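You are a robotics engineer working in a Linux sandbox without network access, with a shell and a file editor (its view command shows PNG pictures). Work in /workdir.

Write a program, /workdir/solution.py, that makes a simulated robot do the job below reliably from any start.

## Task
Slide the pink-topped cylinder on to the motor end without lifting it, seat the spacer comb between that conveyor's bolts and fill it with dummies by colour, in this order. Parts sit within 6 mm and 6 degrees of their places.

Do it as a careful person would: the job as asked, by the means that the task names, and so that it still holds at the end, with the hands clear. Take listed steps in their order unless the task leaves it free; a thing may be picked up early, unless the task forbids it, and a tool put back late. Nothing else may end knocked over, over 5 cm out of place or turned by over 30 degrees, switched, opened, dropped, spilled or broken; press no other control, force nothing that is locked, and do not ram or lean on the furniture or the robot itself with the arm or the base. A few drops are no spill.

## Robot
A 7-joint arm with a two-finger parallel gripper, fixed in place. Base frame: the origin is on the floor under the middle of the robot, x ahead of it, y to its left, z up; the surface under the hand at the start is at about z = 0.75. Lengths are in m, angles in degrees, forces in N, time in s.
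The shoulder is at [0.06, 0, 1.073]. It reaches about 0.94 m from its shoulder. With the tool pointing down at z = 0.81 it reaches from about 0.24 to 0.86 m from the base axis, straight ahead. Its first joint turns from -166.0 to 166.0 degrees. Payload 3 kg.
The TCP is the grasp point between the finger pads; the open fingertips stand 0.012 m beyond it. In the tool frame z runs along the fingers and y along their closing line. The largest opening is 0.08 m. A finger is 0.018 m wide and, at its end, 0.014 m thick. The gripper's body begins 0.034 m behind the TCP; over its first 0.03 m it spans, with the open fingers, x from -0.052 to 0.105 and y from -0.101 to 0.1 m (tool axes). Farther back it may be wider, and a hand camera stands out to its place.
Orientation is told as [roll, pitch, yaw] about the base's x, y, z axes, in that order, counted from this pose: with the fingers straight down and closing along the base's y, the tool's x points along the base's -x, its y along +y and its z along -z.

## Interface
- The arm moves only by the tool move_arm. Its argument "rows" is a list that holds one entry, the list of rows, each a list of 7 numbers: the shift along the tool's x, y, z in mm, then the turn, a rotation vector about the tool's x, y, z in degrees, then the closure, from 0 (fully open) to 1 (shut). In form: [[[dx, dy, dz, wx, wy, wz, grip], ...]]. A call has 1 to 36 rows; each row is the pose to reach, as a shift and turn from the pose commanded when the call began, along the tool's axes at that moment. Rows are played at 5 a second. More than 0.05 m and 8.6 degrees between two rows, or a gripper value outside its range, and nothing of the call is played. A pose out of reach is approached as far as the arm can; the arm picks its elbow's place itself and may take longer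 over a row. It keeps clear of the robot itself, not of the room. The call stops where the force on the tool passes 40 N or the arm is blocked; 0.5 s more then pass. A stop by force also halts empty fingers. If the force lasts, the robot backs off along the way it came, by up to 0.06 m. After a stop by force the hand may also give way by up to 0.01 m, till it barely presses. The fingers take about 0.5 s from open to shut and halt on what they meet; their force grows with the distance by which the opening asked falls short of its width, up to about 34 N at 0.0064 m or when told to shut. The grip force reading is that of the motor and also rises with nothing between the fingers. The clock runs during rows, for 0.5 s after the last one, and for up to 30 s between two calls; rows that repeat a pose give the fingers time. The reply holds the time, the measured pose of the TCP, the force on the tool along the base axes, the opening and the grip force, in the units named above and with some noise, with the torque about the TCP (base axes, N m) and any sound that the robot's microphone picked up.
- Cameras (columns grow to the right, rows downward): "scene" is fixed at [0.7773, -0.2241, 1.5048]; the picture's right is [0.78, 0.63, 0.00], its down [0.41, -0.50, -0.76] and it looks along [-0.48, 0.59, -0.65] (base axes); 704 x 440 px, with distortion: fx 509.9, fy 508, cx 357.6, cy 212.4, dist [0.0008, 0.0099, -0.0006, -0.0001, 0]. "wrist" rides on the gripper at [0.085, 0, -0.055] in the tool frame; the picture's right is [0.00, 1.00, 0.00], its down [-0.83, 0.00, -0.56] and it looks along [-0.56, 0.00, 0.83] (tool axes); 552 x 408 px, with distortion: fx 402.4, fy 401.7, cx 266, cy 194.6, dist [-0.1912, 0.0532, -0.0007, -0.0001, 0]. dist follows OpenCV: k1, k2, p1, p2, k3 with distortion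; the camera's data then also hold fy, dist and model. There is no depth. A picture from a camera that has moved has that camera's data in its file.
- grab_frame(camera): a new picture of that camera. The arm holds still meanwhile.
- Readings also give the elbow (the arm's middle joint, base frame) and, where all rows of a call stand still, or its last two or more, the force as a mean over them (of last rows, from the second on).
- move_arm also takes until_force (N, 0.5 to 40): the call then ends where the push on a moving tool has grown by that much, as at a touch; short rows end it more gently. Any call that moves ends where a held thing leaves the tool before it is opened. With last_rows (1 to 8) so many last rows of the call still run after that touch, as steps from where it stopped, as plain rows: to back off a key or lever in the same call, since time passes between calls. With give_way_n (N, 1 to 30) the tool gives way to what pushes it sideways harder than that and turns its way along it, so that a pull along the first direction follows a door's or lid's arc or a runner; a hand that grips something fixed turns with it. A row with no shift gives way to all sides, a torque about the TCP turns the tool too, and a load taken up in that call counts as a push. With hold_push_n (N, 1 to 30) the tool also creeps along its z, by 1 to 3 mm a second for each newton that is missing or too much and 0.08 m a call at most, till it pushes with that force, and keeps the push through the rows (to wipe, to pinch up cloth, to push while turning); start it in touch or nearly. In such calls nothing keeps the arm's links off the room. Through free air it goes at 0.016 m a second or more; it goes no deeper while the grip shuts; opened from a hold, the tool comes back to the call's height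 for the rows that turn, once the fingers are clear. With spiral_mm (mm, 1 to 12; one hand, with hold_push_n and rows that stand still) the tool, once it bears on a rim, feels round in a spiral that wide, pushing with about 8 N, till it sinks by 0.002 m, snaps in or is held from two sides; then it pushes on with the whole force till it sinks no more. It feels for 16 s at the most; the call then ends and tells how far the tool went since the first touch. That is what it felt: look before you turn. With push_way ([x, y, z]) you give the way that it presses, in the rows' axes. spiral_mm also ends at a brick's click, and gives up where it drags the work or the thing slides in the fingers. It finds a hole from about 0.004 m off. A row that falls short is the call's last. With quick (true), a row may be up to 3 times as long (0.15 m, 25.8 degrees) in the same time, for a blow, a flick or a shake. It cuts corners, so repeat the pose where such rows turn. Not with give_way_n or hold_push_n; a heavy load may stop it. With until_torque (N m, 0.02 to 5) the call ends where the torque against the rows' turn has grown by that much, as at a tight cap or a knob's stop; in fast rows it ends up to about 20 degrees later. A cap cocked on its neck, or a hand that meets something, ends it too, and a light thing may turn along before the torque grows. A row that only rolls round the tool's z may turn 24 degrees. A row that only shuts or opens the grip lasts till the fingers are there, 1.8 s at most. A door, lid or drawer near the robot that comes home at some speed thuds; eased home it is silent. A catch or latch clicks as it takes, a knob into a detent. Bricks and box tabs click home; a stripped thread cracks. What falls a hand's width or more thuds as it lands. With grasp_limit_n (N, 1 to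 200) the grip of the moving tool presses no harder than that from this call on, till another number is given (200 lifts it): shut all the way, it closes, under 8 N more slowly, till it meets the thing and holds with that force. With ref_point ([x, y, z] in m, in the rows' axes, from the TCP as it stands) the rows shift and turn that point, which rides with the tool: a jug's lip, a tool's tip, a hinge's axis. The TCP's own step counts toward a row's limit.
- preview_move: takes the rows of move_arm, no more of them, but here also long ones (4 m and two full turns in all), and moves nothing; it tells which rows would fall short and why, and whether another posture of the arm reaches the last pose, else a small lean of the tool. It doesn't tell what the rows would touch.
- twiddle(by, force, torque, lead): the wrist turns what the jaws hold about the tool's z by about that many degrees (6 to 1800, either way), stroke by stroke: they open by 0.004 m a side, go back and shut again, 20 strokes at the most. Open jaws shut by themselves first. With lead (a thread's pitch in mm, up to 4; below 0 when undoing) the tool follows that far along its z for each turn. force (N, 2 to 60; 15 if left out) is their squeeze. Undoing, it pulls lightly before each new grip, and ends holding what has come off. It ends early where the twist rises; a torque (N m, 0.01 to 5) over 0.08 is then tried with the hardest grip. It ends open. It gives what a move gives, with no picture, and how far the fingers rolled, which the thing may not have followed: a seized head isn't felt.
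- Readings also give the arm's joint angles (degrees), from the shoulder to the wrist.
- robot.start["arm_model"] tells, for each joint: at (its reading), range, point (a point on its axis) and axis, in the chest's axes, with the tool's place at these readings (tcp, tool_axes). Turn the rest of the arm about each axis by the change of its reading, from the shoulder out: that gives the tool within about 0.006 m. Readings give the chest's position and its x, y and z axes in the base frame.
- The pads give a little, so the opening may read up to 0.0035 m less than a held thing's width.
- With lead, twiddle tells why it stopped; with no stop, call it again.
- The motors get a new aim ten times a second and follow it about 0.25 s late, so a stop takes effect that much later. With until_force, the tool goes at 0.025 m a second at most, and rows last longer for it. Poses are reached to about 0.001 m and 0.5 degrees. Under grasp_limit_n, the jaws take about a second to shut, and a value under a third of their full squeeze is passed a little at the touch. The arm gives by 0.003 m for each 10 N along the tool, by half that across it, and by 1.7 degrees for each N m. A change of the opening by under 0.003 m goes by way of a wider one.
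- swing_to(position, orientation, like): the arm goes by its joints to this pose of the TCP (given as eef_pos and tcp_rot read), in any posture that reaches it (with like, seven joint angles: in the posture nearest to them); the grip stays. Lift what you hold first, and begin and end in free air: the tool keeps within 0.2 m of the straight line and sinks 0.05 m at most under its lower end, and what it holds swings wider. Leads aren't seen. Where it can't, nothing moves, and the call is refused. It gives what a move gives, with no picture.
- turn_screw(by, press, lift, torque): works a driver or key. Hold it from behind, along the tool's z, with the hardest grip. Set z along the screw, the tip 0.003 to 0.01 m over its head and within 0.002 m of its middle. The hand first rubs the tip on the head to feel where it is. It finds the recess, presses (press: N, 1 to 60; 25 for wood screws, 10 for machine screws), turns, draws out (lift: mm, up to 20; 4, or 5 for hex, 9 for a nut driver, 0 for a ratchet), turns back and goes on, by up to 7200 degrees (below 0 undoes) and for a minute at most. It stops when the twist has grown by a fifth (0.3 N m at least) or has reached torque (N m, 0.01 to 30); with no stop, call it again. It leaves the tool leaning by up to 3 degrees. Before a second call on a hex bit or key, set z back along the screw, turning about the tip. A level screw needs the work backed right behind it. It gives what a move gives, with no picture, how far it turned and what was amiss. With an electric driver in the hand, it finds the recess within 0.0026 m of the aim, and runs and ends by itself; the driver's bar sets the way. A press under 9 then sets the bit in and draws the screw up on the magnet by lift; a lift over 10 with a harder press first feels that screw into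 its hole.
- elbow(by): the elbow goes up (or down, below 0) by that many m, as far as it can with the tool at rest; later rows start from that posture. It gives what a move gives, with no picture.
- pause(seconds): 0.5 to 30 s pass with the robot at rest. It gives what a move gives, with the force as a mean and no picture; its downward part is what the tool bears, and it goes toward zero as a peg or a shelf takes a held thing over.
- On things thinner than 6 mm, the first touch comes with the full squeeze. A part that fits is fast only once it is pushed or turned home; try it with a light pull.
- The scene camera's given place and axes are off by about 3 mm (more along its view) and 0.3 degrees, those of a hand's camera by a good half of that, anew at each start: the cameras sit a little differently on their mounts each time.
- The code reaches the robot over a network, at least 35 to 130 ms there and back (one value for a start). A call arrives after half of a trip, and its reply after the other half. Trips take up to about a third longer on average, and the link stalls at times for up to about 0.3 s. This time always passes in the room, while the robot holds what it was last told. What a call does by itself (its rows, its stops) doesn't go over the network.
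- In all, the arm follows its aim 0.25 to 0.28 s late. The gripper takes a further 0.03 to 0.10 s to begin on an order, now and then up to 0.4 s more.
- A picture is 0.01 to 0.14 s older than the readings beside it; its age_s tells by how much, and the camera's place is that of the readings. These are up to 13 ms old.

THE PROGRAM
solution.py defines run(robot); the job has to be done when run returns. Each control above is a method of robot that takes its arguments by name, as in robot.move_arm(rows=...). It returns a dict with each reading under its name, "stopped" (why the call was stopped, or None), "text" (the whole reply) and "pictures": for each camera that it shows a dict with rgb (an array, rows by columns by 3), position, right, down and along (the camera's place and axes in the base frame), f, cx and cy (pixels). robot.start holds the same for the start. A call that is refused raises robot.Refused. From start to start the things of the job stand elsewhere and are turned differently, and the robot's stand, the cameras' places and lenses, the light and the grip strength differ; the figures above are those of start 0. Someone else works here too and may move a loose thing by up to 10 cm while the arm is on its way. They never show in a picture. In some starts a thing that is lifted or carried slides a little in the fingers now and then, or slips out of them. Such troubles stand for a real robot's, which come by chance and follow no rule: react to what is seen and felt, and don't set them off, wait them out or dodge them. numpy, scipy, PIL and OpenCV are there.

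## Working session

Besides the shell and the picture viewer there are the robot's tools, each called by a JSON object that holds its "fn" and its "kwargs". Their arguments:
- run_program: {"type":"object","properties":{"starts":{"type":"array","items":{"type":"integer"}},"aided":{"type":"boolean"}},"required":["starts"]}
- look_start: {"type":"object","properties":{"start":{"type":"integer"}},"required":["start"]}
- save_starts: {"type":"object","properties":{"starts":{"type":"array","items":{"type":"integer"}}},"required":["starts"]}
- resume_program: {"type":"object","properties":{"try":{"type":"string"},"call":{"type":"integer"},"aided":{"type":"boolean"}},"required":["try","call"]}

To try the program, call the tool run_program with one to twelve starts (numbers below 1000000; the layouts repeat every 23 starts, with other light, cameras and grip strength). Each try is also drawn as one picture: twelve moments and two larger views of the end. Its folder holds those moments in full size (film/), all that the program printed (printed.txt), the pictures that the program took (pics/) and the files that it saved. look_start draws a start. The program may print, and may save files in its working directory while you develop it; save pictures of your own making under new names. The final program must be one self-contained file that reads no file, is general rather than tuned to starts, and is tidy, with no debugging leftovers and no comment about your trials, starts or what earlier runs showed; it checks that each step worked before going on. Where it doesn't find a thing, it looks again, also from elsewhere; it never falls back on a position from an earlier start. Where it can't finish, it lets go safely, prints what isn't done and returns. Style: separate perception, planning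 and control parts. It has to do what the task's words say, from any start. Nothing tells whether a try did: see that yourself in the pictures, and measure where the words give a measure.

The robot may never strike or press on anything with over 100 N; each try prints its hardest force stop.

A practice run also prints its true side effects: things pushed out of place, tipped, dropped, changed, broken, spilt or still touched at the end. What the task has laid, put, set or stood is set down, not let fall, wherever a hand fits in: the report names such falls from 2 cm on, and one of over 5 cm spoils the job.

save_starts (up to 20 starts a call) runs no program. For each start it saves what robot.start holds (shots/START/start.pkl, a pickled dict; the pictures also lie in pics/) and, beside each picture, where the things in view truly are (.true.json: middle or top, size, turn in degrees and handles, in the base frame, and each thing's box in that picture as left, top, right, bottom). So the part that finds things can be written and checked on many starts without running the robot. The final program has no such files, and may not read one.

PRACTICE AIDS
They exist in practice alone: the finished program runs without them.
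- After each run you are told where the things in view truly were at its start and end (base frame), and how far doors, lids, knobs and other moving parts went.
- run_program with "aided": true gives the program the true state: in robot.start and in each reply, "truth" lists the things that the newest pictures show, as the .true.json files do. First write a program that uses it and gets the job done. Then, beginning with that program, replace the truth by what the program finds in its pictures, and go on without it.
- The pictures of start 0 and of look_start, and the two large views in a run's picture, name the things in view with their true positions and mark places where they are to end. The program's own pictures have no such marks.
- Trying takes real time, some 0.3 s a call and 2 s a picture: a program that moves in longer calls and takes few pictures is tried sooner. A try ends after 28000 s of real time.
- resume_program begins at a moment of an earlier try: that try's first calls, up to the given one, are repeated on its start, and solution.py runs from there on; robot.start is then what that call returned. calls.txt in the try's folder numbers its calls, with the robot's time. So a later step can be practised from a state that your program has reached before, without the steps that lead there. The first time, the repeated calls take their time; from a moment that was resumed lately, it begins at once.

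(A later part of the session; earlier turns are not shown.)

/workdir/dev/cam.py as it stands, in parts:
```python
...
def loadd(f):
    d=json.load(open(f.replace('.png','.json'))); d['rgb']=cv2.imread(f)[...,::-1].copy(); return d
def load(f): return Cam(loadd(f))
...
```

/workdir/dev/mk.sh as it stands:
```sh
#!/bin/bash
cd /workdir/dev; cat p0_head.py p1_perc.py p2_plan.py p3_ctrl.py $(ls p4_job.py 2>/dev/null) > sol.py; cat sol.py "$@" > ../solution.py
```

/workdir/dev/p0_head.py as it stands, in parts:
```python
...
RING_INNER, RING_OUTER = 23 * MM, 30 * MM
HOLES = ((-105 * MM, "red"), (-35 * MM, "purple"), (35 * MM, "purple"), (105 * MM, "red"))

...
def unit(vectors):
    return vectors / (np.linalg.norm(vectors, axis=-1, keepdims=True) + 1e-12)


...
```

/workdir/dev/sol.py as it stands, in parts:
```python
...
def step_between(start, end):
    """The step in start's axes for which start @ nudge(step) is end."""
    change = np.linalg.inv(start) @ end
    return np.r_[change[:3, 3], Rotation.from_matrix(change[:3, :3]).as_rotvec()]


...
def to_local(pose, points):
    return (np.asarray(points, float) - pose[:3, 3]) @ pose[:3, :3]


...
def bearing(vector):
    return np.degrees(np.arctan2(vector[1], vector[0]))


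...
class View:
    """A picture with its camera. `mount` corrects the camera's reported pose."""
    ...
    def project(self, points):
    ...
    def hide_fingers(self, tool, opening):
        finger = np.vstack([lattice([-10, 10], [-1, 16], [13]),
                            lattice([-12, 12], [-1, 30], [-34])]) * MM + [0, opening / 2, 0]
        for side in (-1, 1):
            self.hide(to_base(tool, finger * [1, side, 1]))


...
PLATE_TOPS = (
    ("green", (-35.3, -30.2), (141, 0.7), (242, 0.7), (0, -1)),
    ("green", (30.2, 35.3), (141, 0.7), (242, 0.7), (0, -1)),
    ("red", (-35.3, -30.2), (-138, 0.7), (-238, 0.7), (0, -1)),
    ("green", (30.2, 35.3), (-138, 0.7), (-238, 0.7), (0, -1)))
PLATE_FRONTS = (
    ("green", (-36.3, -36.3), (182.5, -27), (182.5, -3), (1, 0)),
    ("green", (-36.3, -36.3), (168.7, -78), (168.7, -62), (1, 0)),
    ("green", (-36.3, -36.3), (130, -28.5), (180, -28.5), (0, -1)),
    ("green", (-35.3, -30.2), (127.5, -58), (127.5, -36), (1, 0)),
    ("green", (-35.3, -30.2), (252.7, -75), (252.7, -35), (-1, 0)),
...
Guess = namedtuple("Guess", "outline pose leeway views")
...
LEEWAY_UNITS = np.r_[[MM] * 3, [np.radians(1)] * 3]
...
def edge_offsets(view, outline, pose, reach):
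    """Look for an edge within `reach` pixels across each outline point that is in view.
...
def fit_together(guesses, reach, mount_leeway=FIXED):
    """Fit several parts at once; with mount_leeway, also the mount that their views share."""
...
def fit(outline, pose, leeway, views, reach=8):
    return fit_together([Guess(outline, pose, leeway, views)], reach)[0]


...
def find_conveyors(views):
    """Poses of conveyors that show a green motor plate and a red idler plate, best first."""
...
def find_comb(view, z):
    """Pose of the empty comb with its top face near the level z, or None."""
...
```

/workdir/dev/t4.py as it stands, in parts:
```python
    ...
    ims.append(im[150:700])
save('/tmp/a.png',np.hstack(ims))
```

```bash
cd /workdir/dev; cat > util.py <<'E'
from sol import *
import glob,json,pickle,sys
from cam import loadd
np.set_printoptions(precision=2,suppress=True,linewidth=200)
CAM=np.eye(4); CAM[:3,:3]=Rotation.from_matrix(np.array([[0,1,0],[-.827,0,-.5622],[-.5622,0,.827]]).T).as_matrix(); CAM[:3,3]=[.085,0,-.0542]
def V(f,opening=.08,mount=np.eye(4)):
    v=View(loadd(f),mount); v.tool=v.reported@np.linalg.inv(CAM); v.hide_fingers(v.tool,opening); v.f=f; return v
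def draw(v,items,sc=2):
    im=cv2.resize(cv2.imread(v.f),None,fx=sc,fy=sc,interpolation=cv2.INTER_CUBIC)
    cs,_=cv2.findContours(cv2.resize(v.clear,None,fx=sc,fy=sc).astype(np.uint8),cv2.RETR_LIST,cv2.CHAIN_APPROX_NONE); cv2.drawContours(im,cs,-1,(255,255,0),1)
    for o,pose in items:
        P,off,_=edge_offsets(v,o,pose,3)
        if len(P):
          for (x,y),e in zip((v.project(P)+.5)*sc-.5,off): cv2.circle(im,(int(round(x)),int(round(y))),1,(0,255,0) if abs(e)<1.2 else (0,255,255) if np.isfinite(e) else (0,0,0),-1)
    cv2.putText(im,v.f.split('runs/')[-1],(4,14),0,0.45,(0,255,255),1)
    return im
def sheet(ims,cols,f='/tmp/a.png'):
    ims=list(ims)
    while len(ims)%cols: ims.append(ims[0]*0)
    cv2.imwrite(f,np.vstack([np.hstack(ims[i:i+cols]) for i in range(0,len(ims),cols)]))
def S(a,b): return step_between(a,b)/LEEWAY_UNITS
I4=np.eye(4)
E
cat > t6.py <<'E'
from util import *
out={}
for run in sorted(glob.glob('../runs/008_*')):
    s=run.split('start')[-1]; T={x['name']:x for x in json.load(open(f'../shots/{s}/pics/000_scene.true.json'))['things']}
    vs=[V(f) for f in sorted(glob.glob(run+'/pics/*wrist.png'))[1:]]
    C=find_conveyors(vs[:1])[0]; comb=find_comb(vs[3],.77)
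    def cal(ci,ki):
        for v in vs: v.mount=I4
        g=[]
        if ci: g.append(Guess(conveyor_outline,C,(10,10,5,.01,.01,3),[vs[i] for i in ci]))
        if ki: g.append(Guess(comb_outline,comb,(10,10,5,.01,.01,3),[vs[i] for i in ki]))
        r=fit_together(g,8,(2,2,2,.3,.3,.3)); return r,g[0].views[0].mount
    r,m=cal(range(1,10),range(1,10)); out[run]=(m,r[0].pose,r[1].pose)
    print(s,'all',S(I4,m),'sup %.2f %.2f'%(r[0].support,r[1].support),'comb',(r[1].pose[:3,3]-T['spacer comb']['centre'])*1000,'cyl',to_local(r[0].pose,T['pink-topped cylinder']['centre'])*1000,'yaw %.2f'%bearing(r[0].pose[:2,0]))
    print('     comb',S(m,cal([],[3,4,5,6])[1]),'conv',S(m,cal([1,2,7,8,9],[])[1]))
    for v in vs: v.mount=m
    if s=='50': sheet([draw(v,[(conveyor_outline,r[0].pose),(comb_outline,r[1].pose)],1.2) for v in vs[1:]],3)
pickle.dump(out,open('cal008.pkl','wb'))
E
python3 t6.py
```

```text
0 all [ 0.61 -0.77 -0.66 -0.11  0.16  0.09] sup 0.92 0.70 comb [-0.76 -0.44 -0.97] cyl [-214.25    4.53   19.34] yaw -44.97
     comb [ 0.    0.82 -0.24  0.14 -0.01 -0.23] conv [-0.1   0.22  0.44 -0.01  0.04  0.03]
1 all [ 1.21  0.08 -1.71 -0.   -0.09  0.03] sup 0.91 0.69 comb [-1.46 -0.22  0.35] cyl [-214.08    4.23   18.1 ] yaw -44.99
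     comb [-0.61  0.92  0.17  0.17  0.12 -0.21] conv [-0.18 -0.89  1.08 -0.03  0.03  0.05]
12 all [ 0.39  1.22 -2.11  0.17 -0.07  0.1 ] sup 0.91 0.70 comb [ 1.48 -1.19 -0.24] cyl [-214.96    3.23   18.  ] yaw -89.96
     comb [-0.74 -1.12 -0.54 -0.22  0.15 -0.17] conv [-0.17 -0.63  2.26  0.01  0.01  0.04]
15 all [ 1.93 -1.2  -2.72 -0.23 -0.11  0.11] sup 0.92 0.69 comb [-0.01 -0.97 -0.71] cyl [-215.58    4.29   19.21] yaw -44.96
     comb [-0.32  0.92 -0.03  0.17  0.08 -0.2 ] conv [ 0.04 -0.61  1.63 -0.01 -0.05 -0.  ]
2 all [-0.15  0.78 -2.27  0.18  0.19 -0.06] sup 0.92 0.69 comb [ 0.63 -1.16 -1.01] cyl [-215.47    4.1    19.74] yaw -44.99
     comb [ 0.03  0.56 -0.18  0.1  -0.01 -0.08] conv [-0.17 -1.39  1.65 -0.02  0.04  0.04]
24 all [0.55 2.12 0.81 0.02 0.14 0.04] sup 0.91 0.70 comb [ 0.2   2.04 -0.89] cyl [-212.92    2.33   19.2 ] yaw -44.92
     comb [ 0.4   0.02  0.02  0.04 -0.05 -0.15] conv [-0.02  0.11  0.59 -0.   -0.04  0.04]
4 all [0.85 1.22 1.37 0.05 0.01 0.18] sup 0.91 0.68 comb [-1.52 -1.06 -0.33] cyl [-214.33    4.71   19.4 ] yaw -44.90
     comb [-0.5   1.44 -0.21  0.27  0.08 -0.29] conv [-0.27  0.31 -0.47 -0.02  0.07  0.04]
44 all [-0.07  1.75  3.14 -0.1  -0.25  0.  ] sup 0.89 0.67 comb [-0.48  0.69 -0.55] cyl [-213.85    3.41   18.79] yaw -44.94
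     comb [-1.18  1.17  0.18  0.22  0.2  -0.21] conv [-0.39  1.14 -1.16 -0.02  0.09  0.09]
50 all [ 0.26 -1.32  2.94  0.09 -0.23 -0.04] sup 0.91 0.70 comb [-1.11 -0.74 -0.17] cyl [-214.19    4.53   18.43] yaw -44.97
     comb [-0.21  0.86 -0.41  0.16  0.04 -0.14] conv [-0.38  1.98 -2.67 -0.04  0.07  0.04]
56 all [-0.48 -0.19  0.85  0.06  0.05 -0.08] sup 0.91 0.68 comb [-0.9  -0.03 -0.44] cyl [-213.96    4.56   19.08] yaw -44.94
     comb [-0.1   1.67 -0.03  0.3   0.04 -0.2 ] conv [-0.43  0.75 -0.71 -0.    0.07  0.05]
7 all [ 0.29  1.83  1.53  0.09  0.17 -0.06] sup 0.92 0.68 comb [-1.03  1.72 -0.81] cyl [-213.63    4.65   19.57] yaw -89.97
     comb [ 0.44  1.1   0.07  0.22 -0.04 -0.24] conv [-0.17 -0.11 -0.4  -0.04 -0.    0.08]
8 all [ 0.62 -0.56  1.26 -0.21  0.16 -0.11] sup 0.92 0.70 comb [ 0.67 -0.02 -0.53] cyl [-215.5     2.94   19.45] yaw -44.92
     comb [ 0.49  1.04 -0.23  0.22 -0.11  0.08] conv [ 0.33  1.15 -0.57 -0.05 -0.1   0.01]
```

View /tmp/a.png

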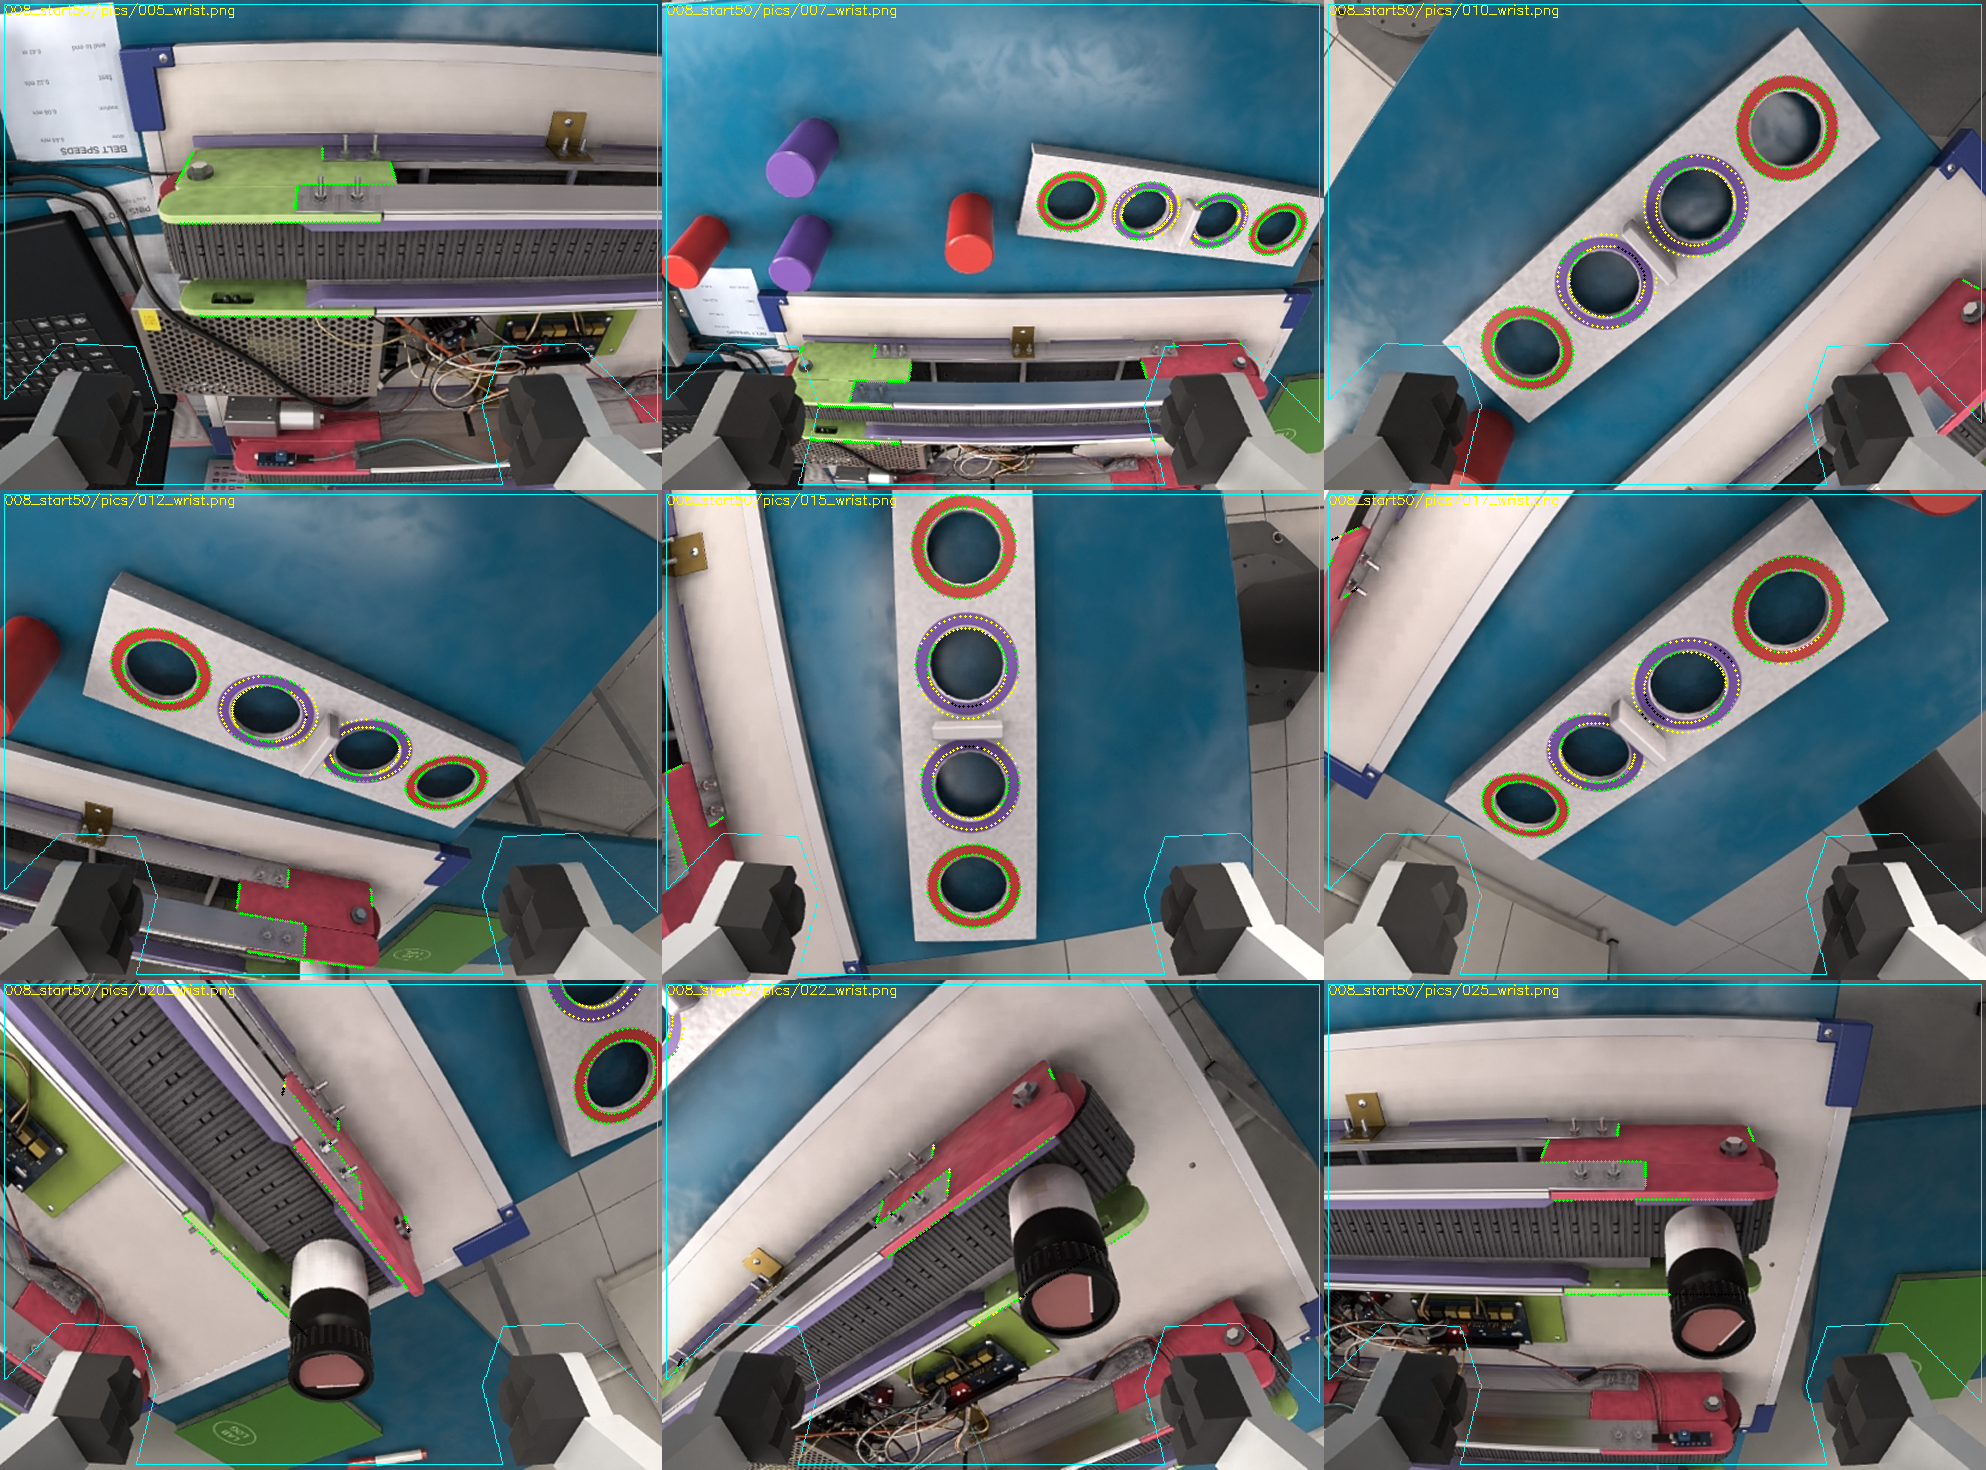

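```bash
cd /workdir/dev; sed -i 's/(-35 \* MM, "purple"), (35 \* MM/(-37 * MM, "purple"), (37 * MM/' p0_head.py; ./mk.sh x_survey.py; python3 t6.py
cat > t7.py <<'E'
from util import *
import sol
cal=pickle.load(open('cal008.pkl','rb')); R=[];E={}
for run,(m,C,K) in cal.items():
    vs=[V(f,mount=m) for f in sorted(glob.glob(run+'/pics/*wrist.png'))[1:]]
    r=[]
    for x,col in HOLES:
        A=[];b=[]
        for v in vs[3:7]:
            P,off,sl=edge_offsets(v,comb_outline,K,3); L=to_local(K,P)-[x,0,0]; sl=sl@K[:3,:3]; rr=np.linalg.norm(L,axis=1); k=(rr<.031)&(abs(off)<1.5)
            rad=(sl*unit(L)).sum(1); A.append(np.c_[sl,rad*(rr<.026),rad*(rr>.026)][k]); b.append(off[k])
        A=np.vstack(A);b=np.concatenate(b); x=np.linalg.lstsq(A,b,rcond=None)[0]; r.append(np.r_[x*1000,np.std(A@x-b)])
    R.append(r)
    print(run[-8:],*[S(K,fit(comb_outline,K,(5,5,5,.01,.01,3),[v],3).pose)[:3] for v in vs[3:7]])
    for seg in PLATE_TOPS+PLATE_FRONTS:
        sol.PLATE_TOPS,sol.PLATE_FRONTS=((seg,),()) if seg in PLATE_TOPS else ((),(seg,))
        for i in (1,2,7,8,9):
            P,off,sl=edge_offsets(vs[i],conveyor_outline,C,3); sl=sl@C[:3,:3]; k=np.isfinite(off)
            if k.sum()>4: E.setdefault(seg,{}).setdefault(i,[]).append([np.median(off[k]),np.median(off[k]/sl[k][:,0 if seg[4][0] else 2])*1000])
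    sol.PLATE_TOPS,sol.PLATE_FRONTS=PLATE_TOPS,PLATE_FRONTS
print(np.mean(R,0));print(np.std(R,0))
for seg,d in E.items(): print(seg[:3],{i:'%.1fpx %.1fmm'%tuple(np.mean(x,0)) for i,x in d.items()})
E
python3 t7.py
```

```text
0 all [ 0.48 -0.79 -0.8  -0.12  0.19  0.12] sup 0.92 1.00 comb [-0.56 -0.47 -1.17] cyl [-214.25    4.49   19.32] yaw -44.97
     comb [ 0.66  1.1  -0.3   0.19 -0.13  0.03] conv [ 0.04  0.25  0.58 -0.    0.    0.  ]
1 all [ 1.16  0.21 -1.89  0.   -0.08  0.07] sup 0.91 0.99 comb [-1.19 -0.21  0.07] cyl [-214.08    4.2    17.96] yaw -44.99
     comb [-0.62  0.   -0.18 -0.    0.12 -0.14] conv [-0.14 -1.02  1.26 -0.04  0.03  0.01]
12 all [ 0.83  1.28 -2.71  0.18 -0.15  0.12] sup 0.89 0.99 comb [ 1.49 -1.3  -0.14] cyl [-215.03    3.42   17.53] yaw -89.98
     comb [-1.1  -0.85 -0.18 -0.17  0.21 -0.2 ] conv [-0.61 -0.69  2.85  0.01  0.09  0.02]
15 all [ 2.16 -1.22 -3.02 -0.25 -0.14  0.1 ] sup 0.92 1.00 comb [ 0.11 -1.04 -0.95] cyl [-215.49    4.45   18.86] yaw -44.96
     comb [-0.41  0.66 -0.14  0.13  0.1  -0.24] conv [-0.18 -0.59  1.92  0.01 -0.02  0.01]
2 all [-0.24  0.87 -2.94  0.15  0.21 -0.02] sup 0.92 0.99 comb [ 0.85 -1.17 -0.96] cyl [-215.47    4.21   19.13] yaw -45.00
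     comb [-0.05  0.05 -0.14  0.01  0.01 -0.07] conv [-0.08 -1.48  2.33  0.    0.02  0.01]
24 all [0.72 2.09 0.78 0.03 0.11 0.06] sup 0.90 1.00 comb [ 0.41  1.97 -1.12] cyl [-212.88    2.34   19.26] yaw -44.93
     comb [ 0.36  0.21 -0.17  0.05 -0.05 -0.08] conv [-0.19  0.14  0.62 -0.   -0.02  0.02]
4 all [ 0.7   1.11  0.86 -0.    0.03  0.25] sup 0.90 0.99 comb [-1.15 -1.15 -0.41] cyl [-214.39    4.78   19.02] yaw -44.91
     comb [-0.27  0.49 -0.32  0.09  0.05 -0.2 ] conv [-0.12  0.42  0.05  0.02  0.04 -0.04]
44 all [-0.28  1.78  3.16 -0.09 -0.22  0.02] sup 0.90 0.99 comb [ 0.02  0.49 -1.04] cyl [-213.9     3.36   18.86] yaw -44.95
     comb [-0.98  0.16 -0.16  0.02  0.18  0.04] conv [-0.18  1.11 -1.17 -0.03  0.06  0.07]
50 all [ 0.24 -1.53  2.82  0.07 -0.22  0.02] sup 0.90 1.00 comb [-0.94 -0.95 -0.15] cyl [-214.23    4.6    18.4 ] yaw -44.98
     comb [-0.31  0.43 -0.41  0.08  0.06 -0.01] conv [-0.35  2.19 -2.56 -0.01  0.07 -0.02]
56 all [-0.5  -0.22  0.59  0.03  0.07 -0.06] sup 0.91 1.00 comb [-0.61 -0.06 -0.78] cyl [-213.92    4.64   18.78] yaw -44.95
     comb [ 0.28  1.2  -0.17  0.22 -0.04 -0.14] conv [-0.41  0.78 -0.45  0.02  0.05  0.03]
7 all [ 0.52  1.75  1.16  0.07  0.16 -0.02] sup 0.91 0.98 comb [-1.04  1.34 -0.95] cyl [-213.54    4.63   19.29] yaw -89.99
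     comb [ 0.76  0.38 -0.26  0.06 -0.12 -0.07] conv [-0.4  -0.03 -0.03 -0.02  0.02  0.03]
8 all [ 0.85 -0.52  0.86 -0.22  0.11 -0.06] sup 0.92 0.96 comb [ 0.97 -0.   -0.78] cyl [-215.74    3.01   19.15] yaw -44.94
     comb [-0.08  0.81 -0.31  0.15  0.01  0.06] conv [ 0.09  1.11 -0.17 -0.05 -0.05 -0.04]
8_start0 [ 0.   -0.03  0.09] [ 0.03 -0.07  0.02] [ 0.01 -0.12 -0.45] [ 0.08  0.28 -0.76]
8_start1 [ 0.05 -0.06 -0.26] [-0.2  -0.05  0.32] [ 0.28 -0.02 -0.51] [-0.17  0.37 -0.22]
_start12 [ 0.09  0.07 -0.12] [-0.4   0.1  -0.45] [ 0.    0.07 -0.2 ] [-0.    0.11 -0.6 ]Traceback (most recent call last):
  File "/workdir/dev/t7.py", line 18, in <module>
    P,off,sl=edge_offsets(vs[i],conveyor_outline,C,3); sl=sl@C[:3,:3]; k=np.isfinite(off)
             ~~~~~~~~~~~~^^^^^^^^^^^^^^^^^^^^^^^^^^^^
  File "/workdir/dev/sol.py", line 333, in edge_offsets
    rows = outline(to_local(pose, view.camera[:3, 3]))
  File "/workdir/dev/sol.py", line 268, in conveyor_outline
    return np.vstack(rows)
           ~~~~~~~~~^^^^^^
    return _nx.concatenate(arrs, 0, dtype=dtype, casting=casting)
           ~~~~~~~~~~~~~~~^^^^^^^^^^^^^^^^^^^^^^^^^^^^^^^^^^^^^^^
ValueError: need at least one array to concatenate
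```

```bash
cd /workdir/dev; sed -i 's/for i in (1,2,7,8,9):/for i in (1,2,8,9):/' t7.py; python3 t7.py
```

```text
8_start0 [ 0.   -0.03  0.09] [ 0.03 -0.07  0.02] [ 0.01 -0.12 -0.45] [ 0.08  0.28 -0.76]
8_start1 [ 0.05 -0.06 -0.26] [-0.2  -0.05  0.32] [ 0.28 -0.02 -0.51] [-0.17  0.37 -0.22]
_start12 [ 0.09  0.07 -0.12] [-0.4   0.1  -0.45] [ 0.    0.07 -0.2 ] [-0.    0.11 -0.6 ]
_start15 [-0.04  0.17 -0.2 ] [-0.04 -0.51 -0.2 ] [-0.11 -0.02 -0.06] [-0.03 -0.04  0.13]
8_start2 [-0.04  0.16 -0.3 ] [ 0.13 -0.19  0.25] [ 0.02 -0.04 -0.18] [-0.38 -0.24 -0.5 ]
_start24 [-0.06 -0.03 -0.21] [ 0.05 -0.02 -0.02] [ 0.09 -0.15 -0.16] [ 0.26  0.38 -0.6 ]
8_start4 [-0.03  0.16 -0.43] [0.01 0.01 0.18] [-0.31  0.06 -0.47] [ 0.06 -0.17 -0.42]
_start44 [0.04 0.06 0.18] [ 0.03 -0.06  0.1 ] [ 0.07 -0.06 -0.21] [-0.29 -0.28 -0.59]
_start50 [-0.11  0.01 -0.09] [ 0.15 -0.27 -0.15] [ 0.1  -0.03 -0.31] [ 0.1  -0.04 -0.84]
_start56 [ 0.01 -0.08 -0.25] [-0.03  0.11  0.13] [ 0.02 -0.17 -0.24] [ 0.14  0.08 -0.04]
8_start7 [ 0.01  0.03 -0.35] [ 0.09 -0.01  0.06] [-0.11  0.32 -0.53] [-0.2   0.02 -0.75]
8_start8 [-0.04 -0.04 -0.08] [ 0.01 -0.08  0.05] [ 0.08 -0.04 -0.32] [-0.15  0.62 -0.28]
[[-0.14 -0.05  0.09 -0.29 -0.2   0.25]
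 [-0.1  -0.    0.07 -0.24 -0.18  0.24]
 [ 0.04  0.03  0.11 -0.23 -0.17  0.24]
 [ 0.09  0.07  0.13 -0.28 -0.2   0.25]]
[[0.09 0.08 0.2  0.06 0.05 0.05]
 [0.07 0.07 0.18 0.05 0.05 0.04]
 [0.06 0.08 0.19 0.06 0.06 0.04]
 [0.06 0.12 0.28 0.05 0.05 0.04]]
('green', (-35.3, -30.2), (141, 0.7)) {1: '-0.1px 0.1mm', 2: '-0.1px 0.1mm'}
('green', (30.2, 35.3), (141, 0.7)) {1: '0.0px -0.0mm', 2: '-0.1px 0.2mm'}
('red', (-35.3, -30.2), (-138, 0.7)) {8: '-0.1px 0.1mm', 9: '-0.1px 0.1mm'}
('green', (30.2, 35.3), (-138, 0.7)) {8: '0.4px -0.4mm', 9: '0.1px -0.1mm', 2: '-0.1px 0.2mm'}
('green', (-36.3, -36.3), (182.5, -27)) {1: '0.1px 0.0mm', 2: '-0.0px -0.0mm'}
('green', (-36.3, -36.3), (168.7, -78)) {1: '-0.2px -0.2mm', 2: '-0.0px -0.0mm'}
('green', (-36.3, -36.3), (130, -28.5)) {1: '0.4px -0.5mm', 2: '0.3px -0.5mm'}
('green', (-35.3, -30.2), (127.5, -58)) {1: '-1.0px -0.7mm', 2: '-0.3px -0.4mm'}
('green', (-35.3, -30.2), (252.7, -75)) {1: '-0.1px 0.1mm', 2: '-0.2px 0.2mm'}
('red', (-36.3, -36.3), (-183.6, -27)) {8: '0.9px -0.8mm', 9: '-0.1px 0.1mm'}
('red', (-36.3, -36.3), (-166.4, -78)) {8: '1.1px -1.3mm', 9: '0.3px -0.2mm', 2: '-0.0px 0.0mm'}
('red', (-36.3, -36.3), (-127, -28.5)) {8: '0.2px -0.3mm', 9: '0.3px -0.4mm', 2: '0.4px -0.7mm'}
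('red', (-35.3, -30.2), (-124.8, -58)) {2: '-0.4px 0.6mm', 8: '0.7px -1.0mm', 9: '-0.0px 0.0mm'}
('red', (-35.3, -30.2), (-248.8, -75)) {2: '-0.1px -0.1mm', 8: '-0.5px -0.4mm', 9: '-0.5px -0.4mm'}
```

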